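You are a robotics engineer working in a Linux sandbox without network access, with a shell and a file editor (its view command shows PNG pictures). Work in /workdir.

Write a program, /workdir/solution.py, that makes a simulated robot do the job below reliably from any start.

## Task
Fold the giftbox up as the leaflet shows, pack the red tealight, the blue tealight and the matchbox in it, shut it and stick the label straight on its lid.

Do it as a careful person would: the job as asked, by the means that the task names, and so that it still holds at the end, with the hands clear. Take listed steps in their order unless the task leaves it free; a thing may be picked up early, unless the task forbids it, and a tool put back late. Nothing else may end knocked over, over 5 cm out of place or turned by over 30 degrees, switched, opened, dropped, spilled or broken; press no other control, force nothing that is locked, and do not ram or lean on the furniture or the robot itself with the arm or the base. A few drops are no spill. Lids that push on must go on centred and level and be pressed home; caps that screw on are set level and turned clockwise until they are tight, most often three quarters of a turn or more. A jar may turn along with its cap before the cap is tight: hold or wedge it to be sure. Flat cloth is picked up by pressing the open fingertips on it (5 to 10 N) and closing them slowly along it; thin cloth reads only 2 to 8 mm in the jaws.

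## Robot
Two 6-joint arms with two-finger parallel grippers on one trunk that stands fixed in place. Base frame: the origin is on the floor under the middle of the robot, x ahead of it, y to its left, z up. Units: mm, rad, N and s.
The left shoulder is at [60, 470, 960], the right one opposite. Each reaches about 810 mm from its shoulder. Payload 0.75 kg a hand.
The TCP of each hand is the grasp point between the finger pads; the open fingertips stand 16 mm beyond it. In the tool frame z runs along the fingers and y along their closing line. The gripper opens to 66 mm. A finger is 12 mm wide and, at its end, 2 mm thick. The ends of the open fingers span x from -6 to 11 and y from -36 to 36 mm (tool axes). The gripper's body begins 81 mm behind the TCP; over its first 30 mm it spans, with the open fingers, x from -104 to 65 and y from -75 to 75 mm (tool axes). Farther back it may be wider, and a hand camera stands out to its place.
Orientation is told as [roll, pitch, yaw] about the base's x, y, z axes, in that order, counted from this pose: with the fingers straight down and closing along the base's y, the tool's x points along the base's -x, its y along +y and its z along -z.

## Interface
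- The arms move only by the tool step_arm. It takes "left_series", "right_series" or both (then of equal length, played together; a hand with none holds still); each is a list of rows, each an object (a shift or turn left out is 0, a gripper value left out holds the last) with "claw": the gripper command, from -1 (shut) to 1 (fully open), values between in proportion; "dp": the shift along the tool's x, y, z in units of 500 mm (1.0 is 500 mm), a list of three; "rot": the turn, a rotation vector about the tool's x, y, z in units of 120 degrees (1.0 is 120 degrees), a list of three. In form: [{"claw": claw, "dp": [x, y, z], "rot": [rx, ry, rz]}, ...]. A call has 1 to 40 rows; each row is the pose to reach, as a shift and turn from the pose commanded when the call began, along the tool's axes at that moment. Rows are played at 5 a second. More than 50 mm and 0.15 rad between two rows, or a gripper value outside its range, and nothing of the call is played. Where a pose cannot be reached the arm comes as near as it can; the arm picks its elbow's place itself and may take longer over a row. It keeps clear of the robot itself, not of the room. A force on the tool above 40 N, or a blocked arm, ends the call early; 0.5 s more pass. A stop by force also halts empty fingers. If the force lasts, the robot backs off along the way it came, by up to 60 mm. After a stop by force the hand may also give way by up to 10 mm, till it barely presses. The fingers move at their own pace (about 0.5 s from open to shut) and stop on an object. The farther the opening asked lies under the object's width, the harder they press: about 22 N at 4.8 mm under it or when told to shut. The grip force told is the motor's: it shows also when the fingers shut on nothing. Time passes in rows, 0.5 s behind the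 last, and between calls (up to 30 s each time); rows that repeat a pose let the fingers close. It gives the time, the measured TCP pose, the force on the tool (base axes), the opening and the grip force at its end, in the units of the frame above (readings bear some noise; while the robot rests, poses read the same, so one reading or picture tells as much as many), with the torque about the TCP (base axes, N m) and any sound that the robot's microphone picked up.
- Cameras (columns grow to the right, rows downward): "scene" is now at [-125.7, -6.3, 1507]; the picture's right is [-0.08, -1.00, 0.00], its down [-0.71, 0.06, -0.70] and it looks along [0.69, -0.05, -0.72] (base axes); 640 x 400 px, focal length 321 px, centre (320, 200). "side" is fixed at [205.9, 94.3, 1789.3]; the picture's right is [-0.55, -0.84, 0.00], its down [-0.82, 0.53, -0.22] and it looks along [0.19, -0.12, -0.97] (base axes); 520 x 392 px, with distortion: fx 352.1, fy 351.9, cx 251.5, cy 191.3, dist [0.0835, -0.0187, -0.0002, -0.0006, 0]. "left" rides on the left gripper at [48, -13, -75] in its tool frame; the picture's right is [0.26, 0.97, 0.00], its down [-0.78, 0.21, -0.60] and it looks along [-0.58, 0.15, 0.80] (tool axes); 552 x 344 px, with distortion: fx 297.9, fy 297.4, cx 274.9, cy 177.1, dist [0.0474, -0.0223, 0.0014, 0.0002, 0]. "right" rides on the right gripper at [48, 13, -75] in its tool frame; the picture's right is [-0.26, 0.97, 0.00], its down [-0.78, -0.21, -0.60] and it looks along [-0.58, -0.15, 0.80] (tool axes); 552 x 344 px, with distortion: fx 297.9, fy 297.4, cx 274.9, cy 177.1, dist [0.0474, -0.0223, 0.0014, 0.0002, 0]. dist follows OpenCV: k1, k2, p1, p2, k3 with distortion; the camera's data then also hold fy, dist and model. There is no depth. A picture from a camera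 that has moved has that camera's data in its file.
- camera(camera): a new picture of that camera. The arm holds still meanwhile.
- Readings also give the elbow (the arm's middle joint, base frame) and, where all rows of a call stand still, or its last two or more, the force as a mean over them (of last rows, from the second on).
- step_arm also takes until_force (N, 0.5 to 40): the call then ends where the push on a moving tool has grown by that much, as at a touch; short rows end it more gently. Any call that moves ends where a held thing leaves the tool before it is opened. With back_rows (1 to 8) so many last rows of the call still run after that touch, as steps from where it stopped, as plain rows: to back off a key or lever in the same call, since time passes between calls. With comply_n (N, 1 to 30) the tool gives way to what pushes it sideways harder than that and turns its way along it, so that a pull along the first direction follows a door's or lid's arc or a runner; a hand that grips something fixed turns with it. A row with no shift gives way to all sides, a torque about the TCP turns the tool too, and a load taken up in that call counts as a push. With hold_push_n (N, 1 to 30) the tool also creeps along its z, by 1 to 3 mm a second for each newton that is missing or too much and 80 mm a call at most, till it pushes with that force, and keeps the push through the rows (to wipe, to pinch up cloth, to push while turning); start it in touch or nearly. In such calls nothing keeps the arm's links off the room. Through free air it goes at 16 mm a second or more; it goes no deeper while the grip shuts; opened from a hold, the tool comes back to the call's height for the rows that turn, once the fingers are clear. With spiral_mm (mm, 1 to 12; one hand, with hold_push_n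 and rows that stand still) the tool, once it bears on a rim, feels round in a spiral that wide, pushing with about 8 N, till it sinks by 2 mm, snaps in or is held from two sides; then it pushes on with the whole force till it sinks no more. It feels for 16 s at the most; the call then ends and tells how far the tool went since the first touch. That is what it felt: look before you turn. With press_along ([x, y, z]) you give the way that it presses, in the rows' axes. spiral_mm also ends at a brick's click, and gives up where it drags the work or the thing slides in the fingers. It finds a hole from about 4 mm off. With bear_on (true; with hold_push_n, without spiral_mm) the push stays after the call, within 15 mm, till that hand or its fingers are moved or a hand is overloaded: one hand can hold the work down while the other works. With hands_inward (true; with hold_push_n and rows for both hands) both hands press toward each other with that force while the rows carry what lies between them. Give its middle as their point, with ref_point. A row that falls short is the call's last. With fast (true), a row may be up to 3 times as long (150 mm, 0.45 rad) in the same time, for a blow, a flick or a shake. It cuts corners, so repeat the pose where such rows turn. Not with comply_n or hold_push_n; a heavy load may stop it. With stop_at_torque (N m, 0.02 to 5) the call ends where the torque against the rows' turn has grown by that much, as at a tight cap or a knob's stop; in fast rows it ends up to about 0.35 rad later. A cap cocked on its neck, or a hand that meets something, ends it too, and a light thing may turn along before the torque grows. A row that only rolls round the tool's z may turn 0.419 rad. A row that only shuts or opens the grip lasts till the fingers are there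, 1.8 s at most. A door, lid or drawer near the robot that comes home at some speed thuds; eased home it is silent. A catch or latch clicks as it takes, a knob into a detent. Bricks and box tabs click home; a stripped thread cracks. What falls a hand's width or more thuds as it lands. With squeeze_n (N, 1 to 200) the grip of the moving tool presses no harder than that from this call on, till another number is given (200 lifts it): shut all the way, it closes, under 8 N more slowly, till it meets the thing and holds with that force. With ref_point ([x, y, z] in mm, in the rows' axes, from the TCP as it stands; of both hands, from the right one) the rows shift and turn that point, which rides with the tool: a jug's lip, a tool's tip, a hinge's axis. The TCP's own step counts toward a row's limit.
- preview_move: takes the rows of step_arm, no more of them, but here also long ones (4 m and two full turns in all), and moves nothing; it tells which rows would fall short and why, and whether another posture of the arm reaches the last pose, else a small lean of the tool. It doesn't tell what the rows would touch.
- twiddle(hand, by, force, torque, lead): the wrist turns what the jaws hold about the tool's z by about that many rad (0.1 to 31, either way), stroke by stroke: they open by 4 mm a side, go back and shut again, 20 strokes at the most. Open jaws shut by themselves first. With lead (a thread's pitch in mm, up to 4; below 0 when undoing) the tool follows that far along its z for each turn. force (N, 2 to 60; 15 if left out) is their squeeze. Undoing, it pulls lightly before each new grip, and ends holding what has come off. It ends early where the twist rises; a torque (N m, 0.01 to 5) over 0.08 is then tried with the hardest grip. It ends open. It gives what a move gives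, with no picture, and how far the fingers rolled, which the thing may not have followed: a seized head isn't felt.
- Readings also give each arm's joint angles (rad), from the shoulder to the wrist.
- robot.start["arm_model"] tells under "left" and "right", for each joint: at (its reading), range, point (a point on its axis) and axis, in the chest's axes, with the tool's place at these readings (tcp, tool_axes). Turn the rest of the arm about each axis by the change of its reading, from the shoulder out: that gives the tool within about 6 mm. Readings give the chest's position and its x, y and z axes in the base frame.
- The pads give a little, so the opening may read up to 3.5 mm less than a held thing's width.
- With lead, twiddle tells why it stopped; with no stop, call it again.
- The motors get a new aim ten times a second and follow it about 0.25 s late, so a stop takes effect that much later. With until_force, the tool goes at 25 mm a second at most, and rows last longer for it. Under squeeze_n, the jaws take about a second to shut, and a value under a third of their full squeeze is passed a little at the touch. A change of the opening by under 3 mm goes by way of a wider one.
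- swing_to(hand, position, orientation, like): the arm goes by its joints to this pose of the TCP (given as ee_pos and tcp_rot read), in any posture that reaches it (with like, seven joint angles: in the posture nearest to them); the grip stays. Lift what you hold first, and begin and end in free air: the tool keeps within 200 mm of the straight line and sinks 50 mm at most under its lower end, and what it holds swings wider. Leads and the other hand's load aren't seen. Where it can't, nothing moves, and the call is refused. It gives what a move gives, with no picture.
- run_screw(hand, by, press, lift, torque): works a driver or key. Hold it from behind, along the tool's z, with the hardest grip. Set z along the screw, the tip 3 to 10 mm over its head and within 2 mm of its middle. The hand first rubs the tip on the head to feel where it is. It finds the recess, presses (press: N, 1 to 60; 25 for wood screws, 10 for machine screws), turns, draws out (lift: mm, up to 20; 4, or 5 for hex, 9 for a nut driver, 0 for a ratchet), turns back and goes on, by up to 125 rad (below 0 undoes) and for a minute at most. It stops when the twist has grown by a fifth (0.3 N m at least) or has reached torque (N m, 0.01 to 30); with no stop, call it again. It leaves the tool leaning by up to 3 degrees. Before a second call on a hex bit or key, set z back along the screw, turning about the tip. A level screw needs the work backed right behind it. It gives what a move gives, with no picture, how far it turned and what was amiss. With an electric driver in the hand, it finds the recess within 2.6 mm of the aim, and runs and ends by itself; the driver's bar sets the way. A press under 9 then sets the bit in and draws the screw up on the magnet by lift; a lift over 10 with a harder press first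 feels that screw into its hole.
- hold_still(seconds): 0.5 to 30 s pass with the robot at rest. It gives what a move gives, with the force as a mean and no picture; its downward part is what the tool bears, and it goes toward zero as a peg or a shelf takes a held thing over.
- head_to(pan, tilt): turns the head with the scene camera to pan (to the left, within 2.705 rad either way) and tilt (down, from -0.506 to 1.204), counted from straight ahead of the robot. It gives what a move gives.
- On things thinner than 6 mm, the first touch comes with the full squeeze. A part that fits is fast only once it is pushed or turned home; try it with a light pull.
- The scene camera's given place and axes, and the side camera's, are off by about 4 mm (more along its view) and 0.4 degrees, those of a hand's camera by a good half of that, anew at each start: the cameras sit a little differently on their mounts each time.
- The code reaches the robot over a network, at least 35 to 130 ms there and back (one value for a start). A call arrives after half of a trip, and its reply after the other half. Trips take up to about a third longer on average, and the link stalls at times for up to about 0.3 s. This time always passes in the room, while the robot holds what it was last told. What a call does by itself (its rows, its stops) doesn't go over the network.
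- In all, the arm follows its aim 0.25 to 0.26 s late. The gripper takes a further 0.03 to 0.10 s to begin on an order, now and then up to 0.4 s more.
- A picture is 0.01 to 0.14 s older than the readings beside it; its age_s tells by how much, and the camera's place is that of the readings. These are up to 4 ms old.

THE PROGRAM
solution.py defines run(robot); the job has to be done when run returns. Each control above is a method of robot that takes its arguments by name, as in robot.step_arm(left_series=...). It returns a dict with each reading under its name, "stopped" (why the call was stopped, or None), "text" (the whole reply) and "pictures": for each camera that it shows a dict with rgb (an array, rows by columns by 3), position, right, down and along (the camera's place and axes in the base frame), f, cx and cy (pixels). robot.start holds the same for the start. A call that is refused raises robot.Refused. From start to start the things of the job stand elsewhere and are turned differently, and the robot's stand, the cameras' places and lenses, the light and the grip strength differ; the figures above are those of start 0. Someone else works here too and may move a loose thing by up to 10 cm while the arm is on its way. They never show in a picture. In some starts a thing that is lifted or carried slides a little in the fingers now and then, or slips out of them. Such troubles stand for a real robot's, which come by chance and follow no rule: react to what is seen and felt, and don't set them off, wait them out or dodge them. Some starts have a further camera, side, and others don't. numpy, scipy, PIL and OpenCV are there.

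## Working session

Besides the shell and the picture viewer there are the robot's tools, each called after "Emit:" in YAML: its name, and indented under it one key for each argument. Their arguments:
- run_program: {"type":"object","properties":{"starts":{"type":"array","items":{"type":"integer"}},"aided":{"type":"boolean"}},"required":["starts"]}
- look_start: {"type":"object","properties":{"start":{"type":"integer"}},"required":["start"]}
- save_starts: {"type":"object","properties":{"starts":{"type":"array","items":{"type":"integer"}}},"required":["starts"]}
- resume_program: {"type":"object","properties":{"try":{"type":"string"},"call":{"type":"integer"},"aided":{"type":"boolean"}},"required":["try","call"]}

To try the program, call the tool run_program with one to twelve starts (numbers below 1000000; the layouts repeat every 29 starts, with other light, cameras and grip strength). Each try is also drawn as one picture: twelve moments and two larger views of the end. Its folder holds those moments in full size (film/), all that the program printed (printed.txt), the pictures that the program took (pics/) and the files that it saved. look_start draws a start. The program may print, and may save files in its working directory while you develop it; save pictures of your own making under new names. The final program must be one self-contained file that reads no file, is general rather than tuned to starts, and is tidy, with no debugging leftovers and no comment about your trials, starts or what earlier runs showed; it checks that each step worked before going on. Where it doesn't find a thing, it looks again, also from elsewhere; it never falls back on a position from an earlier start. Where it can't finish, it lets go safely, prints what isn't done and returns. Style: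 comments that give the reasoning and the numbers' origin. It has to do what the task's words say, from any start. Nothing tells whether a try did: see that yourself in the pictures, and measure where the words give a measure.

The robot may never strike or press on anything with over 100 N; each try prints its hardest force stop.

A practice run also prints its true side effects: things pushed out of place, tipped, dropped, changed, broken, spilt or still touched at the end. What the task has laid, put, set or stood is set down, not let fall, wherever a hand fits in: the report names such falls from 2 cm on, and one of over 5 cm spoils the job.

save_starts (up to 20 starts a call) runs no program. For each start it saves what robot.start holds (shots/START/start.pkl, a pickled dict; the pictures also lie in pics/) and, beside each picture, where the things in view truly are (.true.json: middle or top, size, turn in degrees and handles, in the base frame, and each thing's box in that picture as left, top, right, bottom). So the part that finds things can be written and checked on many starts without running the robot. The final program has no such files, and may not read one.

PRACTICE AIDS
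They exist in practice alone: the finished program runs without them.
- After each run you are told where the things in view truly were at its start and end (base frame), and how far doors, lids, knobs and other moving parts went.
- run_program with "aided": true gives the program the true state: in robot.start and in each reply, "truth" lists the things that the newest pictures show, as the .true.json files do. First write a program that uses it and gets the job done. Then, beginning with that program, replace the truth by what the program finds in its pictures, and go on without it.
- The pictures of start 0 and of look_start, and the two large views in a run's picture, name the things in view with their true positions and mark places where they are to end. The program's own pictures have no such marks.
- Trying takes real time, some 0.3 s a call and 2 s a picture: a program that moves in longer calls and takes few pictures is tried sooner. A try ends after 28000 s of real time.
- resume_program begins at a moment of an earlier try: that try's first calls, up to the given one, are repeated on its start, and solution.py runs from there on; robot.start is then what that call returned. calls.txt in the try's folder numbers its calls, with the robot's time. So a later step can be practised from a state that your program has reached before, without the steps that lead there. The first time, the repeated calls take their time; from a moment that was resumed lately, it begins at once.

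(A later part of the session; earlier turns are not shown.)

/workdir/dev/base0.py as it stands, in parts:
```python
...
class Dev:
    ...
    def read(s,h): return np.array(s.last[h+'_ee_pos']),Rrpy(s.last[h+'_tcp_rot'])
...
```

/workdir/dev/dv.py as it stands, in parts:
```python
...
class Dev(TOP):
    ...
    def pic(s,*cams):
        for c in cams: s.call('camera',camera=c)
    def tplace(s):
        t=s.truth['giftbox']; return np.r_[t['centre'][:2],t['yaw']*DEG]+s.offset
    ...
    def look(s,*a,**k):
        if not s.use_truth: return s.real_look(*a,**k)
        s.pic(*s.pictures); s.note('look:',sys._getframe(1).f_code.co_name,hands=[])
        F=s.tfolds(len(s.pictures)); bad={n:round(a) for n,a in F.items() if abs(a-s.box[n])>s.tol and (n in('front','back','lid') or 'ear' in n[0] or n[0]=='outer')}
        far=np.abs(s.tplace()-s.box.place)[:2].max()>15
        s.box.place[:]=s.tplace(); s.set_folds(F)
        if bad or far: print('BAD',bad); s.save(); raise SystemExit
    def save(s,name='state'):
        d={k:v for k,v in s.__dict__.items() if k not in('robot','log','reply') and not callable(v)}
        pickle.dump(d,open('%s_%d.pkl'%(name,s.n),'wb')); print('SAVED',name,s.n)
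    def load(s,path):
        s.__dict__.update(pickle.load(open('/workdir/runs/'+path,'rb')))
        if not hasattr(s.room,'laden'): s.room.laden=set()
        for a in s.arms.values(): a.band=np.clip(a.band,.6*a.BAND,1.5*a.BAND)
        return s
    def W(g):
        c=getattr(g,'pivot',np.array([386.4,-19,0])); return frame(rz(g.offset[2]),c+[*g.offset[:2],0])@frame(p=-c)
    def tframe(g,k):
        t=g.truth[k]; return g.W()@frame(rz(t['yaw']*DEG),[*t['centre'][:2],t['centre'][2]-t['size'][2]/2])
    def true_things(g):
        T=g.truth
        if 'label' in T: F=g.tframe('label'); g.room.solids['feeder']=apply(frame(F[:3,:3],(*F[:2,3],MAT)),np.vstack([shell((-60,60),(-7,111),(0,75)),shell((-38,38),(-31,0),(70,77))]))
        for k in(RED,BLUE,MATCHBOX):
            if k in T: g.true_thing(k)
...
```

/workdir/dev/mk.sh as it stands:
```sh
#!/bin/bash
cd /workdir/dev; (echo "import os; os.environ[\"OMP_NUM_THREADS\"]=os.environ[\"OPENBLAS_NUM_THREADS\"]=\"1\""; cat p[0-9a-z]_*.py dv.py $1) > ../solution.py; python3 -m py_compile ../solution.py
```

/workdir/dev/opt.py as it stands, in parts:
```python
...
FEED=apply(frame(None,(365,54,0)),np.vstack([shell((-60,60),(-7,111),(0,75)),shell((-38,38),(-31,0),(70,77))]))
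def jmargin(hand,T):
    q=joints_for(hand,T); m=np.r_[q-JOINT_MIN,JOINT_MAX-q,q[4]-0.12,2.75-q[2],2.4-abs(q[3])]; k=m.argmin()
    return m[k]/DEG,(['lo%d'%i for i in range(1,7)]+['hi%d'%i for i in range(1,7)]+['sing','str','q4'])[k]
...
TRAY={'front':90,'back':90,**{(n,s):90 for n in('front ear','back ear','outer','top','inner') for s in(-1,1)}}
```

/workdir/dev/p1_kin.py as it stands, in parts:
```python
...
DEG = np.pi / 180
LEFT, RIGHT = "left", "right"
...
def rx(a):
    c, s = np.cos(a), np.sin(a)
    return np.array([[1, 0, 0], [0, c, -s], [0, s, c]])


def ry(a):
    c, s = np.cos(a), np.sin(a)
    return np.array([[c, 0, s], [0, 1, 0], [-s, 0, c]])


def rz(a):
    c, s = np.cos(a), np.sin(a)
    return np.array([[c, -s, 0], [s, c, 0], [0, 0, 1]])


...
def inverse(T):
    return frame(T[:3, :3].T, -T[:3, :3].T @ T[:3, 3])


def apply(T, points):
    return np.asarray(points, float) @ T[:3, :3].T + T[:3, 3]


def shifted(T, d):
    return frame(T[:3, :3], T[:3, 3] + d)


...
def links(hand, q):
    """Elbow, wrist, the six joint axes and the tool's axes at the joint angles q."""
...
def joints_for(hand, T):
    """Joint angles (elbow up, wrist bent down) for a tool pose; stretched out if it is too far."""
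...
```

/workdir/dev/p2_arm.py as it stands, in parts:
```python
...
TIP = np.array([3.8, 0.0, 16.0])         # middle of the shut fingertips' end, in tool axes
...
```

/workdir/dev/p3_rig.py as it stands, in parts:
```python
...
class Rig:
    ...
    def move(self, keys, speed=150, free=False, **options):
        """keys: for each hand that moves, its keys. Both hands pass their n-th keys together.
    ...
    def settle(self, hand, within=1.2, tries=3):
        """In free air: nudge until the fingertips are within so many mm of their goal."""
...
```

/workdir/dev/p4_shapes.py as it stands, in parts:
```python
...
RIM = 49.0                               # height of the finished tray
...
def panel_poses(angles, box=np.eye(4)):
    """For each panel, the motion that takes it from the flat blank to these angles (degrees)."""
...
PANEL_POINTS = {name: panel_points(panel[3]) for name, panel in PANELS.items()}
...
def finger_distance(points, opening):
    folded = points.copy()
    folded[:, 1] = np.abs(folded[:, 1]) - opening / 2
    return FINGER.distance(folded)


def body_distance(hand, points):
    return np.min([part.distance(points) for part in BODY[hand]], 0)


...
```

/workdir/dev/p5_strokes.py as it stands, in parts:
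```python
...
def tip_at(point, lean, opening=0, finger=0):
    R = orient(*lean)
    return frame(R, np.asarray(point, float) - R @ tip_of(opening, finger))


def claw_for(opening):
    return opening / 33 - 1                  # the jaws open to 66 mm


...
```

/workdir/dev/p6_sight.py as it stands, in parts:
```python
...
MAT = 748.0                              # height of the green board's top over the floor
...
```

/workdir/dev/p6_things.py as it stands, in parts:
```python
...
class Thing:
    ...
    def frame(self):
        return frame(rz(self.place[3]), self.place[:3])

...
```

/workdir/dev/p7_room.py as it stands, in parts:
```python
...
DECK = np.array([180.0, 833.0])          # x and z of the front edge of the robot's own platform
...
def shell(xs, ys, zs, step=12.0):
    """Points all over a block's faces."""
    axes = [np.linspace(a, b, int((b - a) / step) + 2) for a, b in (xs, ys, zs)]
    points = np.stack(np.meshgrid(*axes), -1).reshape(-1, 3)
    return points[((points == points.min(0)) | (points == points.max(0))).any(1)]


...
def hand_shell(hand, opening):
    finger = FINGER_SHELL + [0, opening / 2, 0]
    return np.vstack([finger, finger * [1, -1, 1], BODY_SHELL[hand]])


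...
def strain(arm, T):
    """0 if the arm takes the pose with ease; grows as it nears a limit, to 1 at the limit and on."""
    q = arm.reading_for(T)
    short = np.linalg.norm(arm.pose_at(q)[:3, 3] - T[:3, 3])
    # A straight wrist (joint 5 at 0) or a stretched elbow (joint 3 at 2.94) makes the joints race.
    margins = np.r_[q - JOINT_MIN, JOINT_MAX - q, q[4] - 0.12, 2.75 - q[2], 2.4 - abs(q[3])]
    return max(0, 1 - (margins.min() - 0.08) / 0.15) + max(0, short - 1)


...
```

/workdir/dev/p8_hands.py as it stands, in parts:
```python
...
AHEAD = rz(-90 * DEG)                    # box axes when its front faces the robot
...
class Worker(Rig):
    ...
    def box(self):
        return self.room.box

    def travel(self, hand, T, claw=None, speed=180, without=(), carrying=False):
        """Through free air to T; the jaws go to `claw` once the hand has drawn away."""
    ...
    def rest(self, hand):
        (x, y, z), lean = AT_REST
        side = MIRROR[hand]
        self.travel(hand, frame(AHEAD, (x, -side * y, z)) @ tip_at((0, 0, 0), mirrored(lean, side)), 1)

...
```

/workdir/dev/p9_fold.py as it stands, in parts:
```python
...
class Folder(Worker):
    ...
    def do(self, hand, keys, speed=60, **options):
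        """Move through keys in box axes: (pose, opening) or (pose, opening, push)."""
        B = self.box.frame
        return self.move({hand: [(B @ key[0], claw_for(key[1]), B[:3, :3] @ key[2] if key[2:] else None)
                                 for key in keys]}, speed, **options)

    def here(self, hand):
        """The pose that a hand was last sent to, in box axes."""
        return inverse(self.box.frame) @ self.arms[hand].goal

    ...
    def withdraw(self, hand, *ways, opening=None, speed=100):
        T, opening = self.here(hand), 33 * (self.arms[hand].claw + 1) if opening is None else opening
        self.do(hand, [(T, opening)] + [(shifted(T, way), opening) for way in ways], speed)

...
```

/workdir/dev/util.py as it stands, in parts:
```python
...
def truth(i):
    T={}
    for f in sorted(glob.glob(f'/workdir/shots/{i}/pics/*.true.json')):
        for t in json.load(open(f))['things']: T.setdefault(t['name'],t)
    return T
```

View /workdir/pics/a.png

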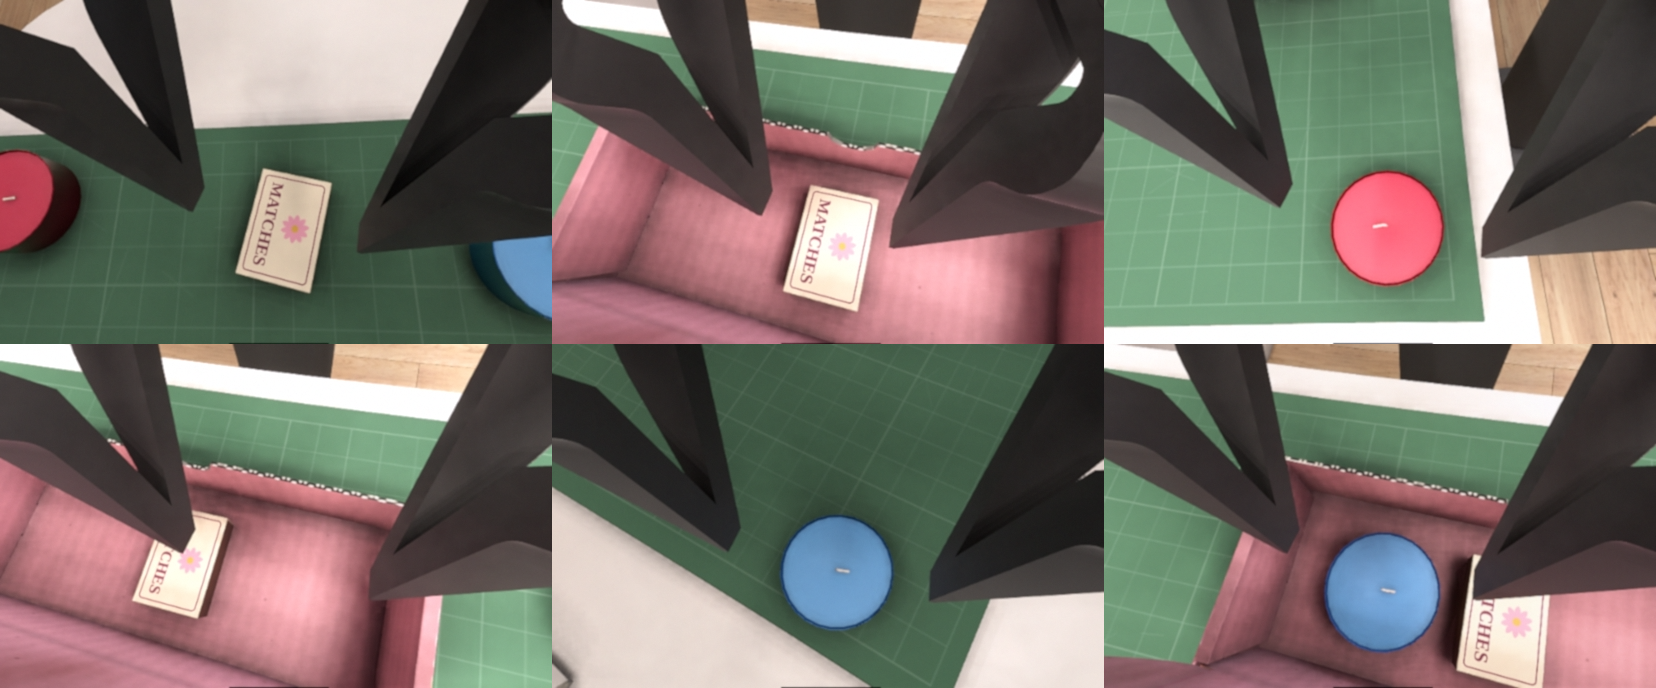

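```bash
cd /workdir/dev
cat e51.py lab_head.py; cat opt.py | head -90; ls ../runs/069*/pics | head -40
```

```text
def setup(robot):
    g=DevRig(robot); g.load('/workdir/runs/060_start13/state_56.pkl'); only('zz')
    off=g.box.place[:2]-[386.4,-19]
    L=frame(AHEAD,(441+off[0],-324+off[1],823)); a=g.arms[RIGHT]
    g.move({LEFT:[shifted(g.arms[LEFT].goal,[10,70,10])]})
    def K(y,z,o,p=4,k=-35,x=0,r=0,f=(0,0,0)):
        R=ry(r*DEG)@pinchR(p,k); return (L@frame(R,np.array([x,y,z])-R@TIP),claw_for(o),L[:3,:3]@np.array(f,float))
    def st(tag):
        t=g.truth['label']; p=apply(inverse(L),apply(a.pose,TIP)); print(tag,p,'F',np.round(L[:3,:3].T@a.force),'o',a.opening,t['centre'],t['foot_top_z'],t['tilt'])
        if abs(g.truth['label']['centre'][0]-g.truth['label feeder']['centre'][0]+52)>1.5 or t['tilt']>3: print('FREE'); g.pic('left','right'); g.save(); raise SystemExit
    def trial(x,r,p,pulls=((-3,3),),d=6.5,dz=0):
        q=max(p-4,0); y=-10.3-d*np.cos(q*DEG); z=d*np.sin(q*DEG)+dz; k=dict(x=x,r=r,p=p)
        g.move({RIGHT:[K(-30,0,20,**k),K(y,z,20,**k)]},speed=60); g.settle(RIGHT,1)
        g.move({RIGHT:[K(y,z,o,**k) for o in(10,5,0,0,0,0,0,0,0)]},speed=20); st('pinch x%d r%d p%d'%(x,r,p))
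        for dy,dz in pulls: g.move({RIGHT:[K(y+dy,z+dz,0,**k)]*4},speed=10); st('   pull %d %d'%(dy,dz))
        g.move({RIGHT:[K(y,z,0,**k)]*2+[K(y,z,20,**k)]*4})
    return g,L,K,st,trial
def run(robot):
    g,L,K,st,trial=setup(robot); a=g.arms[RIGHT]
    def st(tag):
        t=g.truth['label']; p=apply(inverse(L),apply(a.pose,TIP)); print(tag,p,'F',np.round(L[:3,:3].T@a.force),'o',a.opening,t['centre'],t['foot_top_z'],t['tilt'],t['yaw'])
    k=dict(x=-26,p=12,k=-40)
    g.move({RIGHT:[K(-30,0,20,**k),K(-16,.8,20,**k)]},speed=60); g.settle(RIGHT,1)
    g.move({RIGHT:[K(-16,.8,o,**k) for o in(10,5,0,0,0,0,0,0,0)]},speed=20); st('pinch'); g.save()
    T0=K(-16,.8,0,**k)[0]
    def peel(r,up=0,back=0):
        c=np.array([-12.5,0,0]); R=ry(r*DEG); return L@frame(R,c-R@c+[0,-back,up])@inverse(L)@T0
    for r in(4,8,12,16,20):
        g.move({RIGHT:[peel(r,up=r/5)]*2},speed=30); st('roll %d'%r)
    g.pic('left')
    g.move({RIGHT:[peel(10,12),peel(0,20)]},speed=30); st('up'); g.pic('left','right'); g.save()
    g.call('hold_still',seconds=10); st('held')
    g.move({RIGHT:[K(-16,40,0,x=-26,p=40,k=-10)]},speed=80); st('p40'); g.pic('left','right')
    g.move({RIGHT:[K(-16,70,0,x=-26,p=80,k=0)]},speed=80); st('p80'); g.pic('left')
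    g.move({RIGHT:[K(-16,70,20,x=-26,p=80,k=0)]*8},speed=80); st('open'); g.pic('left')
def setup(robot):
    g=DevRig(robot); g.load('/workdir/runs/060_start13/state_56.pkl'); only('zz')
    off=g.box.place[:2]-[386.4,-19]
    L=frame(AHEAD,(441+off[0],-324+off[1],823)); a=g.arms[RIGHT]
    g.move({LEFT:[shifted(g.arms[LEFT].goal,[10,70,10])]})
    def K(y,z,o,p=4,k=-35,x=0,r=0,f=(0,0,0)):
        R=ry(r*DEG)@pinchR(p,k); return (L@frame(R,np.array([x,y,z])-R@TIP),claw_for(o),L[:3,:3]@np.array(f,float))
    def st(tag):
        t=g.truth['label']; p=apply(inverse(L),apply(a.pose,TIP)); print(tag,p,'F',np.round(L[:3,:3].T@a.force),'o',a.opening,t['centre'],t['foot_top_z'],t['tilt'])
        if abs(g.truth['label']['centre'][0]-g.truth['label feeder']['centre'][0]+52)>1.5 or t['tilt']>3: print('FREE'); g.pic('left','right'); g.save(); raise SystemExit
    def trial(x,r,p,pulls=((-3,3),),d=6.5,dz=0):
        q=max(p-4,0); y=-10.3-d*np.cos(q*DEG); z=d*np.sin(q*DEG)+dz; k=dict(x=x,r=r,p=p)
        g.move({RIGHT:[K(-30,0,20,**k),K(y,z,20,**k)]},speed=60); g.settle(RIGHT,1)
        g.move({RIGHT:[K(y,z,o,**k) for o in(10,5,0,0,0,0,0,0,0)]},speed=20); st('pinch x%d r%d p%d'%(x,r,p))
        for dy,dz in pulls: g.move({RIGHT:[K(y+dy,z+dz,0,**k)]*4},speed=10); st('   pull %d %d'%(dy,dz))
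        g.move({RIGHT:[K(y,z,0,**k)]*2+[K(y,z,20,**k)]*4})
    return g,L,K,st,trial
exec(open('/workdir/dev/lib.py').read())
import itertools
WP=((385,-61),(385,77),(415,77))
ARMS={h:Arm(h) for h in HANDS}
FEED=apply(frame(None,(365,54,0)),np.vstack([shell((-60,60),(-7,111),(0,75)),shell((-38,38),(-31,0),(70,77))]))
def jmargin(hand,T):
    q=joints_for(hand,T); m=np.r_[q-JOINT_MIN,JOINT_MAX-q,q[4]-0.12,2.75-q[2],2.4-abs(q[3])]; k=m.argmin()
    return m[k]/DEG,(['lo%d'%i for i in range(1,7)]+['hi%d'%i for i in range(1,7)]+['sing','str','q4'])[k]
_C={}
def cloud(angles):
    key=tuple(sorted((str(k),round(float(v),1)) for k,v in angles.items()))
    if key not in _C:
        P=panel_poses(angles); _C[key]={n:apply(P[n],PANEL_POINTS[n]) for n in P}
    return _C[key]
def judge(items,wp=WP,other=None):
    """items: (hand,T,opening,angles,touching). returns worst joint margin (deg), worst gap"""
    J=(99,''); G=(99,'')
    for k,(hand,T,o,angles,touching) in enumerate(items):
        for x,y in wp:
            W=frame(AHEAD,(x,y,MAT))@T; m,w=jmargin(hand,W); J=min(J,(round(m),w,k,(x,y)))
        pts=apply(frame(AHEAD,(385,0,MAT))@T,hand_shell(hand,o)); G=min(G,(round(np.max(pts[:,::2]-DECK,axis=1).min()-10),'deck',k),(round(pts[len(FINGER_SHELL)*2:,2].min()-MAT),'mat',k))
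        C=dict(cloud(angles),feeder=FEED)
        if other is not None: C['other']=other(k) if callable(other) else other
        for n,p in C.items():
            p=((p-T[:3,3])@T[:3,:3]).astype(np.float32); p=p[(np.abs(p-[-20,0,-100])<[125,110,150]).all(1)]
            if len(p): G=min(G,(round(float(min(body_distance(hand,p).min(),99 if n in touching else finger_distance(p,o).min()))-1),str(n),k))
    return J,G
def search(make,grid,top=6,jw=1.0,**k):
    out=[]
    for p in itertools.product(*grid):
        J,G=judge(make(*p),**k); out.append((min(J[0]*jw,G[0],25)+.02*(J[0]+G[0]),p,J,G))
    out.sort(key=lambda r:-r[0])
    for r in out[:top]: print(r[1:])
def pinned(side,spot=(72,8),lean=(0,-20,180)):
    h=side_hand(side); return apply(tip_at((side*spot[0],spot[1],4),mirrored(lean,side)),hand_shell(h,0))
UP={'front':86,'back':86,**{(n,s):88 for n in('front ear','back ear') for s in(-1,1)}}
def plan_path(make,stations,grid,cap=16,maxturn=40,turncost=.02,jw=.8,**k):
    """make(station,*p) -> items; DP over the grid for the best worst-case margin"""
    ps=list(itertools.product(*grid)); Rs=np.array([orient(*p[:3]) for p in ps]); sc=[]; info=[]
    for st in stations:
        r=[judge(make(st,*p),**k) for p in ps]; info.append(r); sc.append(np.array([min(J[0]*jw,G[0],cap) for J,G in r]))
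    D=np.degrees(np.arccos(np.clip((np.einsum('aij,bij->ab',Rs,Rs)-1)/2,-1,1))); P=np.array(ps,float); D=np.where(abs(P[:,None,2]-P[None,:,2])>100,999,D)
    cost=[(cap-s)**2/10 for s in sc]; acc=cost[0]; back=[]
    for c in cost[1:]:
        M=acc[:,None]+turncost*D**2/10+1e3*(D>maxturn); back.append(M.argmin(0)); acc=M.min(0)+c
    i=acc.argmin(); path=[i]
    for b in back[::-1]: i=b[i]; path.append(i)
    for st,i,r in zip(stations,path[::-1],info): print(' ',st,ps[i],r[i][0][:2],r[i][1][:2])
def box_with(angles):
    b=Box((0,0,0))
    for n,a in angles.items(): b[n]=a
    return b
def check_stroke(stroke,angs,state,touching,other=None,wp=((385,-77),(385,77)),box=None):
    """dense check; state(angle)->angles"""
    keys=[(a,stroke.key(box_with(box or state(a)),a)[0]) for a in angs]; o=[]
    for (a,A),(b,B) in zip(keys,keys[1:]):
        n=rows_between(A,B,60); r=[judge([(stroke.hand,blend(A,B,t),stroke.opening,state(a+(b-a)*t),touching)],wp=wp,other=other) for t in np.arange(1,n+1)/n]
        J=min(x[0] for x in r); G=min(x[1] for x in r); o.append('%d:%d%s/%d%s'%(b,J[0],J[1][:3] if J[0]<15 else '',G[0],G[1][2:7] if G[0]<12 else ''))
    print(' '.join(o))
TRAY={'front':90,'back':90,**{(n,s):90 for n in('front ear','back ear','outer','top','inner') for s in(-1,1)}}
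070_right.json
070_right.png
081_left.json
081_left.png
083_left.json
083_left.png
084_right.json
084_right.png
088_left.json
088_left.png
089_right.json
089_right.png
091_left.json
091_left.png
094_left.json
094_left.png
```

```bash
cd /workdir; python3 - <<'E'
import cv2,numpy as np,glob
fs=['070_right','081_left','083_left','084_right','088_left','094_left']
ims=[cv2.imread('runs/069_start13/pics/%s.png'%f)[::-1,::-1] for f in fs]
cv2.imwrite('pics/a.png',np.vstack([np.hstack(ims[:3]),np.hstack(ims[3:])]))
E
cat runs/069_start13/printed.txt | cut -c1-170
```

```text
pinch [-25.8 -15.3   1.3] F [-1.  2. -0.] o 0.0 [441.0, -324.0, 826.0] [823.0, 828.0] 0 -90.0
SAVED state 59
roll 4 [-25.8 -15.5   2.2] F [-4.  5. -5.] o 0.0 [441.0, -324.0, 826.0] [823.0, 830.0] 0 -90.0
roll 8 [-25.7 -15.5   3.5] F [-5.  6. -8.] o 0.0 [441.0, -324.0, 827.0] [823.0, 832.0] 0 -90.0
roll 12 [-25.3 -16.    4.2] F [-4.  4. -8.] o 0.0 [441.0, -324.0, 828.0] [823.0, 833.0] 0 -90.0
roll 16 [-24.9 -15.9   5.1] F [-4.  4. -8.] o 0.0 [441.0, -325.0, 829.0] [823.0, 835.0] 0 -90.0
roll 20 [-24.6 -16.    6.1] F [-5.  5. -9.] o 0.0 [441.0, -325.0, 830.0] [823.0, 837.0] 0 -90.0
up [-25.5 -15.3  20.3] F [ 4. -2.  2.] o 0.0 [440.0, -324.0, 837.0] [825.0, 849.0] 19 -92.0
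SAVED state 68
held [-27.5 -14.7  20.4] F [ 3. -1.  2.] o 0.0 [440.0, -323.0, 837.0] [826.0, 849.0] 19 -91.0
p40 [-24.4 -15.6  41.2] F [-4.  2. -3.] o 0.0 [449.0, -313.0, 850.0] [823.0, 877.0] 36 -66.0
p80 [-23.4 -15.8  68.9] F [ 1. -6. -0.] o 0.0 [438.0, -310.0, 867.0] [823.0, 910.0] 65 -74.0
open [-24.5 -15.9  68.8] F [ 3. -4. -0.] o 20.0 [431.0, -309.0, 866.0] [823.0, 908.0] 64 -77.0
```

View /workdir/pics/a.png

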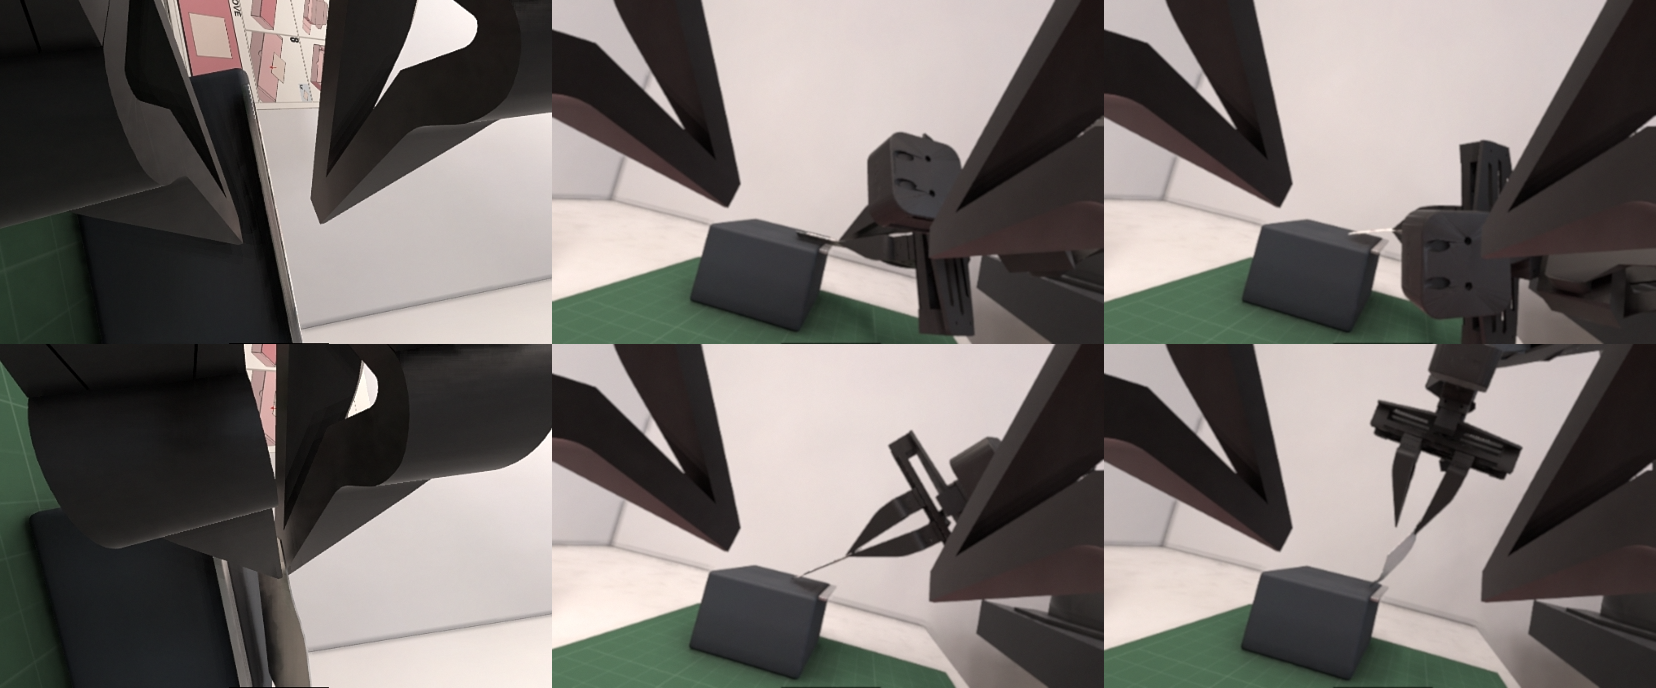

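```bash
cd /workdir/dev; cat > t.py <<'E'
exec(open('opt.py').read())
M=np.array([[1,0,0],[0,0,1],[0,-1,0.]])
LAB=[(343,-305),(343,-405),(386,-426),(388,-291),(441,-380),(444,-288),(487,-288)]
FD=np.vstack([shell((-60,60),(-7,111),(-75,0))])
def chk(hand,T,o=20,obst=None):
    m,w=jmargin(hand,T); P=apply(T,hand_shell(hand,o)); el,wr,_,_=links(hand,joints_for(hand,T))
    arm=np.linspace(el,wr,10); g=min(np.max(P[:,::2]-DECK,axis=1).min()-10,np.max(arm[:,::2]-DECK,axis=1).min()-45)
    G=(g,'deck'); G=min(G,(P[:,2].min()-MAT,'mat'))
    if obst is not None:
        p=apply(inverse(T),obst).astype(np.float32); G=min(G,(body_distance(hand,p).min(),'obst'))
    return m,w,G
for s in(-1,1):
  for flip in(0,1):
    for skew in(20,30,40,50,60,70):
      for pitch in(12,20):
        o=[]
        for x,y in LAB:
            L=frame(AHEAD,(x,y,823)); r=[]
            for roll in(0,20):
                R=ry(-s*roll*DEG)@rx(-pitch*DEG)@rz(s*skew*DEG)@M@rz(flip*np.pi)
                r.append(chk(RIGHT,L@frame(R,np.array([s*26,-16,0])-R@TIP),obst=apply(L,FD)))
            m=min(r)[:2]; G=min(k[2] for k in r); o.append('%3d%-4s/%3d%s'%(m[0],m[1] if m[0]<12 else '',G[0],G[1][0]))
        if sum(min(float(k[:3]),float(k[8:11]))>3 for k in o)>=2: print(s,flip,skew,pitch,' '.join(o))
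E
python3 t.py
```

```text
-1 0 20 12  18    /-23d   0str /-23d   1str /-16d  24    /-16d  15    /  3d  29    /  6d  28    / 16m
-1 0 20 20  16    / -6d  -1str / -6d   0str /  3d  22    /  5d  14    / 13d  29    / 13d  32    / 29m
-1 0 30 12  25    /-23d   7str /-23d   8str /-16d  28    /-16d  22    / 13m  26    / 13m  24    / 13m
-1 0 30 20  23    / -6d   5str / -6d   6str /  4d  30    /  6d  21    / 20d  30    / 23d  28    / 25m
-1 0 40 12  27    /-24d  13    /-24d  15    /-16d  24    /-16d  28    / 10m  22    / 10m  20    / 10m
-1 0 40 20  30    / -7d  12    / -7d  13    /  0d  28    /  0d  28    / 20m  25    / 20m  23    / 20m
-1 0 50 12  23    /-26d  21    /-26d  22    /  5d  21    /  7d  24    /  7m  18    /  7m  15    /  7m
-1 0 50 20  26    / -8d  19    / -8d  21    /  7d  23    /  9d  27    / 15m  20    / 15m  17    / 15m
-1 0 60 12  19    / -7d  26    / -7d  25    /  4m  16    /  4m  20    /  4m  13    /  4m   9hi2 /  4m
-1 0 60 20  22    / -7d  27    / -7d  28    /  9m  18    /  9m  23    /  9m  14    /  9m  11hi2 /  9m
-1 1 20 20  14    /-15d  -3str /-15d  -1str / -2d  21    / -2d  12    / 14d  27    / 14d  32    / 30m
-1 1 30 12  24    /-25d   5str /-25d   6str /-16d  28    /-16d  20    / 12d  27    / 14m  25    / 14m
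-1 1 30 20  22    /-10d   3str /-10d   5str /  3d  28    /  3d  19    / 19d  31    / 19d  29    / 26m
-1 1 40 12  27    /-24d  12    /-24d  13    /-19d  25    /-17d  28    / 11m  23    / 11m  21    / 11m
-1 1 40 20  30    / -7d  10str / -7d  12    /  2d  29    /  2d  27    / 22m  26    / 22m  24    / 22m
-1 1 50 12  24    /-25d  19    /-25d  20    / -7d  21    / -7d  25    /  8m  19    /  8m  16    /  8m
-1 1 50 20  27    / -7d  18    / -7d  20    /  5d  24    /  5d  28    / 17m  21    / 17m  18    / 17m
-1 1 60 12  20    /-16d  26    /-16d  26    / -1d  17    /  0d  21    /  5m  14    /  5m  10hi2 /  5m
-1 1 60 20  22    / -7d  26    / -7d  28    / 11m  19    / 11m  24    / 11m  16    / 11m  12    / 11m
-1 1 70 20  18    /  0d  25    /  0d  24    /  6m  14    /  6m  19    /  6m   9hi2 /  6m   5hi2 /  6m
1 0 50 12  -7str /-25d   0str /-25d   8str / -7d   0q4  / -7d  14    /  8m   4q4  /  8m   7q4  /  8m
1 0 50 20  -7str / -7d  -1str / -7d   7str /  5d   0q4  /  5d  14    / 17m   5q4  / 17m  10q4  / 17m
1 0 60 12  -1str /-16d   6str /-16d  16    / -1d   6str /  0d  21    /  5m  18    /  5m  24    /  5m
1 0 60 20  -1str / -7d   6str / -7d  15    / 11m   7str / 11m  21    / 11m  18    / 11m  27    / 11m
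1 0 70 20   5str /  0d  13    /  0d  23    /  6m  13    /  6m  27    /  6m  25    /  6m  26    /  6m
1 1 50 12  -6str /-26d   0str /-26d  10str /  5d   2str /  7m  15    /  7m   5q4  /  7m   9q4  /  7m
1 1 50 20  -6str / -8d   0str / -8d   9str /  7d   2str /  9d  15    / 15m   7q4  / 15m  11q4  / 15m
1 1 60 12   0str / -7d   8str / -7d  17    /  4m   8str /  4m  23    /  4m  19    /  4m  25    /  4m
1 1 60 20   0str / -7d   7str / -7d  17    /  9m   8str /  9m  22    /  9m  19    /  9m  27    /  9m
```

```bash
cd /workdir/dev; sed -i 's/, q\[4\] - 0.12, 2.75 - q\[2\], 2.4 - abs(q\[3\])\]/, q[4] - 0.12, q[2] - 0.2, 2.4 - abs(q[3])]/; s/a stretched elbow (joint 3 at 2.94)/a stretched elbow (joint 3 at 0.2)/' p7_room.py; sed -i 's/2.75-q\[2\]/q[2]-.2/' opt.py; grep -n "q\[2\]" p7_room.py opt.py; python3 - <<'E'
s=open('t.py').read(); open('t_chk.py','w').write(s[:s.index('for s in(-1,1):')])
E
cat > t.py <<'E'
exec(open('t_chk.py').read())
for flip in(0,1):
    for skew in(60,70):
      for pitch,r0 in((12,0),(12,8),(12,14),(20,8)):
        o=[]
        for x,y in LAB:
            L=frame(AHEAD,(x,y,823)); r=[]
            for roll in(r0,22):
                R=ry(-roll*DEG)@rx(-pitch*DEG)@rz(skew*DEG)@M@rz(flip*np.pi)
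                T=L@frame(R,np.array([26,-18,0])-R@TIP); r.append(chk(RIGHT,T,obst=apply(L,FD)))
            m=min(r)[:2]; G=min(k[2] for k in r); o.append('%3d%-4s/%3d%s'%(m[0],m[1] if m[0]<15 else '',G[0],G[1][0]))
        print(flip,skew,pitch,r0,' '.join(o))
    print('q pick',joints_for(RIGHT,T)/DEG)
    for al in(26,32):
      for be in (0,10):
        o=[]
        for x,y in((385,-61),(385,77),(415,77),(400,-30)):
            B=frame(AHEAD,(x,y,MAT)); R=ry(-al*DEG)@rx(-be*DEG)@rz(68*DEG)@M@rz(flip*np.pi)
            T=B@frame(R,np.array([45,-17,55])-R@TIP); P=panel_poses({**TRAY,'lid':90,'tuck':90,('wing',1):90,('wing',-1):90},B); C=np.vstack([apply(P[n],PANEL_POINTS[n]) for n in P])
            m,w,G=chk(RIGHT,T,6,np.vstack([C,apply(B,FEED)])); o.append('%3d%-4s/%3d%s f%.1f'%(m,w,G[0],G[1][0],finger_distance(apply(inverse(T),C).astype(np.float32),0).min()))
        print('place',flip,al,be,o,joints_for(RIGHT,T)/DEG)
E
python3 t.py
```

```text
p7_room.py:40:    margins = np.r_[q - JOINT_MIN, JOINT_MAX - q, q[4] - 0.12, q[2] - 0.2, 2.4 - abs(q[3])]
opt.py:7:    q=joints_for(hand,T); m=np.r_[q-JOINT_MIN,JOINT_MAX-q,q[4]-0.12,q[2]-.2,2.4-abs(q[3])]; k=m.argmin()
0 60 12 0  17    /-18d  25    /-18d  28    / -3d  20    / -1d  28    /  5m  23    /  5m  24    /  5m
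0 60 12 8  17    / -9d  25    / -9d  34    /  0d  20    /  0d  33    / 19m  23    / 19m  25    / 19m
0 60 12 14  17    / -6d  25    / -6d  35    /  4d  20    /  5d  37    / 30m  23    / 30m  25    / 30m
0 60 20 8  17    /  6d  25    /  6d  34    / 16d  21    / 16d  36    / 25m  25    / 25m  27    / 25m
0 70 12 0  24    /-15d  27    /-15d  26    /  2m  27    /  2m  25    /  2m  26    /  2m  24    /  2m
0 70 12 8  24    / -7d  33    / -7d  32    / 12d  33    / 14d  30    / 16m  32    / 16m  29    / 16m
0 70 12 14  24    / -1d  33    / -1d  36    / 12d  33    / 14d  35    / 27m  36    / 27m  33    / 27m
0 70 20 8  24    /  8d  32    /  8d  34    / 20m  33    / 20m  32    / 20m  34    / 20m  31    / 20m
q pick [ -3.5  29.8 123.3  92.2  57.8 131.7]
place 0 26 0 ['-12q4  / 11d f4.1', '-26q4  / 11d f4.1', '-19q4  / 18m f4.1', '-13q4  / 18m f4.1'] [ 42.2  34.8 125.4 150.6  48.2  90.1]
place 0 26 10 ['-11q4  /  8d f4.9', '-25q4  /  8d f4.9', '-17q4  / 23o f4.9', '-12q4  / 23o f4.9'] [ 42.9  32.7 124.8 149.6  42.  101.4]
place 0 32 0 ['-12q4  / 11d f4.1', '-26q4  / 11d f4.1', '-18q4  / 25o f4.1', '-12q4  / 25o f4.1'] [ 43.5  31.8 124.6 150.4  39.2  89.9]
place 0 32 10 ['-11q4  / 14d f4.5', '-25q4  / 14d f4.5', '-14q4  / 27o f4.5', '-11q4  / 23d f4.5'] [ 44.3  30.1 123.6 148.9  32.9 101.6]
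1 60 12 0  19    / -9d  27    / -9d  28    /  4m  21    /  4m  27    /  4m  24    /  4m  25    /  4m
1 60 12 8  19    / -2d  27    / -2d  34    / 18m  21    / 18m  33    / 18m  24    / 18m  26    / 18m
1 60 12 14  19    /  8d  27    /  8d  36    / 29m  21    / 29m  37    / 29m  24    / 29m  27    / 29m
1 60 20 8  19    /  6d  26    /  6d  36    / 23m  22    / 23m  36    / 23m  26    / 23m  28    / 23m
1 70 12 0  25    /  0m  26    /  0m  25    /  0m  26    /  0m  24    /  0m  25    /  0m  23    /  0m
1 70 12 8  26    / 15m  33    / 15m  31    / 15m  33    / 15m  30    / 15m  31    / 15m  29    / 15m
1 70 12 14  26    / 23d  34    / 23d  36    / 26m  34    / 26m  34    / 26m  35    / 26m  32    / 26m
1 70 20 8  26    / 18m  34    / 18m  33    / 18m  34    / 18m  32    / 18m  33    / 18m  30    / 18m
q pick [ -4.   30.7 121.7  91.3  58.  -47.5]
place 1 26 0 ['-10q4  / 20m f4.3', '-24q4  / 20m f4.3', '-17q4  / 20m f4.3', '-11q4  / 20m f4.3'] [ 41.   34.8 124.6 148.9  47.8 -88.9]
place 1 26 10 [' -9q4  / 28o f4.9', '-23q4  / 28o f4.9', '-15q4  / 28o f4.9', '-10q4  / 28o f4.9'] [ 41.7  32.9 124.1 147.8  41.8 -77.6]
place 1 32 0 ['-10q4  / 29o f4.1', '-24q4  / 29o f4.1', '-15q4  / 29o f4.1', '-10q4  / 29o f4.1'] [ 42.4  31.8 123.9 148.4  38.8 -88.8]
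place 1 32 10 [' -9q4  / 32o f4.5', '-22q4  / 32o f4.5', '-12q4  / 32o f4.5', ' -9q4  / 32o f4.5'] [ 43.1  30.3 122.9 146.8  32.8 -77.1]
```

```bash
cd /workdir/dev; cat > pc_label.py <<'E'


# ---------------------------------------------------------------- the label
# Label axes: from its middle, X along its length to the right, Y away from the robot.

LABEL_SPOT = np.array([20.0, 1.0, RIM])  # box axes; the leaflet shows the label a little right of the lid's middle
PINCH = np.array([26.0, -18.0, 0.0])     # in the right front corner, which stands out over the feeder's lip
FOLD_LINE = np.array([12.5, 0.0, 0.0])   # the label bends here when that end is raised


def label_grip(roll=0, pitch=0):
    """Jaws that reach in from the right and close across the label, in label axes."""
    R = ry(-roll * DEG) @ rx(-pitch * DEG) @ rz(67 * DEG) @ np.array([[-1, 0, 0], [0, 0, -1], [0, -1, 0.0]])
    return frame(R, PINCH - R @ TIP)


def end_raised(angle, about=FOLD_LINE):
    R = ry(-angle * DEG)
    return frame(R, about - R @ about)


class Labeller(Closer):
    def peel(self):
        """Pulled, the label takes its feeder along. It comes off when one end is rolled up."""
        L, grip = self.label.frame, shifted(label_grip(0, 14), [0, 0, 0.8])
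        start = end_raised(8, PINCH) @ grip
        self.travel(RIGHT, L @ shifted(start, [12, -35, 12]), claw_for(20))
        self.move({RIGHT: [L @ shifted(start, [4, -18, 0])]}, 80, free=True)
        self.settle(RIGHT)
        self.note("before")
        self.move({RIGHT: [L @ start]}, 40)
        self.move({RIGHT: [(L @ start, claw_for(opening)) for opening in (10, 5, 0, 0, 0, 0, 0, 0, 0)]})
        self.note("pinched")
        self.move({RIGHT: [L @ shifted(end_raised(roll) @ grip, [0, 0, roll / 5]) for roll in (8, 12, 16, 20, 20)]}, 15)
        self.note("rolled")
        self.move({RIGHT: [L @ shifted(end_raised(15) @ grip, [0, 0, 14]), L @ shifted(end_raised(15) @ grip, [0, 0, 45])]}, 30)
        self.note("up")

    def stick(self):
        """The far end lands first. The left hand then holds the label down while the right one slides out."""
        F = self.box.frame @ frame(p=LABEL_SPOT)
        tilt = 28

        def laid(slope, up=0):
            # The left edge stays in its place while the free 50 mm of the label sink to this slope.
            rise = np.array([50 * (np.cos(slope * DEG) - 1), 0, 50 * np.sin(slope * DEG) + up])
            return F @ shifted(end_raised(tilt) @ label_grip(), rise)

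        def presser(x, z, opening, force=0):
            return tip_at(LABEL_SPOT + [x, 0, z], (-20, 0, -90)), opening, [0, 0, -force]

        self.travel(LEFT, self.box.frame @ presser(-45, 60, 66)[0], 1)
        self.move({RIGHT: [laid(32, 25)]}, 100)
        self.move({RIGHT: [laid(32, 10)]}, 40, free=True)
        self.settle(RIGHT)
        self.note("hover")
        self.move({RIGHT: [laid(32, 2), laid(28), laid(21)]}, 15)
        self.note("landed")
        self.move({RIGHT: [laid(14), laid(7), laid(1)]}, 20)
        self.note("laid")
        self.do(LEFT, [presser(-22, 10, 38), presser(-22, 2, 38), presser(-22, 1, 38, 8), presser(-22, 1, 38, 8),
                       presser(-22, 8, 38), presser(-2, 8, 38), presser(-2, 1, 38), presser(-2, 1, 38, 10)], 40)
        self.note("held")
        T = shifted(laid(1), [0, 0, 2])
        self.move({RIGHT: [(T, claw_for(5))] * 5})
        self.note("opened")
        self.move({RIGHT: [shifted(T, -25 * T[:3, 2])]}, 15)
        self.note("slid")
        self.move({RIGHT: [shifted(T, [0, 0, 30] - 70 * T[:3, 2])]}, 80)
        self.note("out")
        for x, opening in ((24, 38), (24, 0), (0, 0), (-24, 0)):
            self.do(LEFT, [(shifted(self.here(LEFT), [0, 0, 8]), opening), presser(x, 10, opening), presser(x, 10, opening),
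                           presser(x, 1, opening), presser(x, 1, opening, 10), presser(x, 1, opening, 10)], 40)
        self.withdraw(LEFT, [0, 0, 15], [-20, 0, 60])
        self.note("rubbed")
E
cat > f6.py <<'E'
def run(robot):
    g=Dev(robot).load('090_start13/state_427.pkl'); g.true_things()
    g.label=types.SimpleNamespace(frame=g.tframe('label'))
    n0=g.note
    def note(*w,**k):
        n0(*w,**k)
        if w[0]=='look:': return
        if w[0] in('before','up'): g.pic('scene',RIGHT)
        elif w[0] in('pinched','rolled'): g.pic('scene')
        else: g.pic(LEFT)
        t=g.truth['label']; B=frame(rz(g.tplace()[2]),[*g.tplace()[:2],MAT])
        print('     label',apply(inverse(B)@g.W(),t['centre']),t['centre'],'yaw %.0f'%(t['yaw']-g.truth['giftbox']['yaw']),'tilt',t['tilt'],t['foot_top_z'],'age',g.n-t['n'],'feeder',g.truth['label feeder']['centre'])
    g.note=note
    g.rest(LEFT); g.rest(RIGHT); g.look()
    g.peel(); g.save(); g.stick(); g.save()
E
./mk.sh f6.py
```

```text
(no output)
```

Emit:
resume_program:
  try: "090_start13"
  call: 427
  aided: true

```text
start 13: the program crashed; ended at 906 s after 6 calls; force stops 0; side effects: none; picture: runs/092_start13/film.png
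truly, at the start (base frame, mm): giftbox middle [386.0, -19.0, 749.0], turned -90.0 degrees; red tealight middle [321.0, 325.0, 759.0], turned -3.0 degrees; giftbox inside top [390.0, -19.0, 750.0], turned -90.0 degrees; blue tealight middle [585.0, 296.0, 759.0], turned 100.0 degrees; matchbox middle [468.0, 309.0, 756.0], turned -104.0 degrees; label middle [441.0, -324.0, 823.0], turned -90.0 degrees; giftbox front wall middle [317.0, -19.0, 749.0], turned to 0.0 degrees (shut 90.0, open 0.0); giftbox right front ear middle [319.0, -152.0, 749.0], turned to -0.0 degrees (shut 90.0, open 0.0); giftbox right outer wall middle [387.0, -159.0, 749.0], turned to 0.0 degrees (shut 90.0, open 0.0); giftbox left inner wall middle [386.0, 171.0, 749.0], turned to -0.0 degrees (shut 90.0, open 0.0); giftbox right wall top middle [387.0, -185.0, 749.0], turned to -0.0 degrees (shut 90.0, open 0.0); giftbox left wall top middle [386.0, 146.0, 749.0], turned to -0.0 degrees (shut 90.0, open 0.0); giftbox right inner wall middle [387.0, -210.0, 749.0], turned to -0.0 degrees (shut 90.0, open 0.0); giftbox left outer wall middle [386.0, 120.0, 749.0], turned to 0.0 degrees (shut 90.0, open 0.0); giftbox back wall middle [456.0, -19.0, 749.0], turned to -0.0 degrees (shut 90.0, open 0.0); giftbox right back ear middle [454.0, -152.0, 749.0], turned to 0.0 degrees (shut 90.0, open 0.0)
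truly, at the end (base frame, mm): giftbox middle [400.0, 47.0, 749.0], turned -92.0 degrees; red tealight middle [323.0, 326.0, 759.0], turned -3.0 degrees; giftbox inside top [404.0, 46.0, 750.0], turned -92.0 degrees; blue tealight middle [587.0, 297.0, 759.0], turned 100.0 degrees; matchbox middle [470.0, 310.0, 756.0], turned -104.0 degrees; label middle [442.0, -323.0, 823.0], turned -90.0 degrees; label feeder middle [494.0, -323.0, 785.0], turned -90.0 degrees; giftbox left wall top middle [403.0, 160.0, 796.0], turned to 91.5 degrees (shut 90.0, open 0.0); giftbox left outer wall middle [403.0, 163.0, 773.0], turned to 89.4 degrees (shut 90.0, open 0.0); giftbox left lid wing middle [402.0, 154.0, 777.0], turned to 91.1 degrees (shut 90.0, open 0.0); giftbox left inner wall middle [403.0, 157.0, 773.0], turned to 87.6 degrees (shut 90.0, open 0.0); giftbox right wall top middle [396.0, -67.0, 796.0], turned to 88.6 degrees (shut 90.0, open 0.0); giftbox right lid wing middle [396.0, -61.0, 777.0], turned to 90.5 degrees (shut 90.0, open 0.0); giftbox lid middle [399.0, 47.0, 794.0], turned to 90.9 degrees (shut 90.0, open 0.0); giftbox front wall middle [353.0, 48.0, 772.0], turned to 88.8 degrees (shut 90.0, open 0.0); giftbox tuck flap middle [355.0, 48.0, 771.0], turned to 88.6 degrees (shut 90.0, open 0.0)
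truly, parts that move: giftbox front wall turns from 90 (shut) to 0 (open) degrees: 0 at the start, 0 to 91.5 on the way, 88.8 at the end; giftbox right front ear turns from 90 (shut) to 0 (open) degrees: -0 at the start, -0 to -0 on the way, -0 at the end; giftbox right outer wall turns from 90 (shut) to 0 (open) degrees: 0 at the start, 0 to 90.5 on the way, 89.4 at the end; giftbox left inner wall turns from 90 (shut) to 0 (open) degrees: -0 at the start, -0 to 87.6 on the way, 87.6 at the end; giftbox right wall top turns from 90 (shut) to 0 (open) degrees: -0 at the start, -0 to 88.6 on the way, 88.6 at the end; giftbox left wall top turns from 90 (shut) to 0 (open) degrees: -0 at the start, -0 to 91.5 on the way, 91.5 at the end; giftbox right inner wall turns from 90 (shut) to 0 (open) degrees: -0 at the start, -0 to 90.7 on the way, 90.6 at the end; giftbox left outer wall turns from 90 (shut) to 0 (open) degrees: 0 at the start, 0 to 89.4 on the way, 89.4 at the end
432 look: run t901 r e[-0.4  1.3  3.1] F[-1  5  0] o66.1  | 
   TEXT 433 right hand out of reach, approached as far as the arm can: row 20 (row 20: joint 5 at its end (1 is at the shoulder); short by 12.0 mm and 0.105 rad)
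Traceback (most recent call last):
  File "solution.py", line 1769, in run
    g.peel(); g.save(); g.stick(); g.save()
    ~~~~~~^^
  File "solution.py", line 1595, in peel
    self.travel(RIGHT, L @ shifted(start, [12, -35, 12]), claw_for(20))
    ~~~~~~~~~~~^^^^^^^^^^^^^^^^^^^^^^^^^^^^^^^^^^^^^^^^^^^^^^^^^^^^^^^^
  File "solution.py", line 1017, in travel
    self.play({hand: paths[1:]}, free=True, carrying=carrying)
    ~~~~~~~~~^^^^^^^^^^^^^^^^^^^^^^^^^^^^^^^^^^^^^^^^^^^^^^^^^
  File "solution.py", line 1670, in play
    s.last=list(paths); return super().play(paths,*a,**k)
                               ~~~~~~~~~~~~^^^^^^^^^^^^^^
  File "solution.py", line 316, in play
    self.give_up(stopped)
    ~~~~~~~~~~~~^^^^^^^^^
  File "solution.py", line 286, in give_up
    raise Mishap(why)
devsol.Mishap: out of reach
```

```bash
cd /workdir/dev; sed -i 's/np.array(\[\[-1, 0, 0\], \[0, 0, -1\], \[0, -1, 0.0\]\])/np.array([[-1, 0, 0], [0, 0, 1], [0, 1, 0.0]])/' pc_label.py; ./mk.sh f6.py; grep -n "67 \* DEG" ../solution.py
```

```text
1581:    R = ry(-roll * DEG) @ rx(-pitch * DEG) @ rz(67 * DEG) @ np.array([[-1, 0, 0], [0, 0, 1], [0, 1, 0.0]])
```

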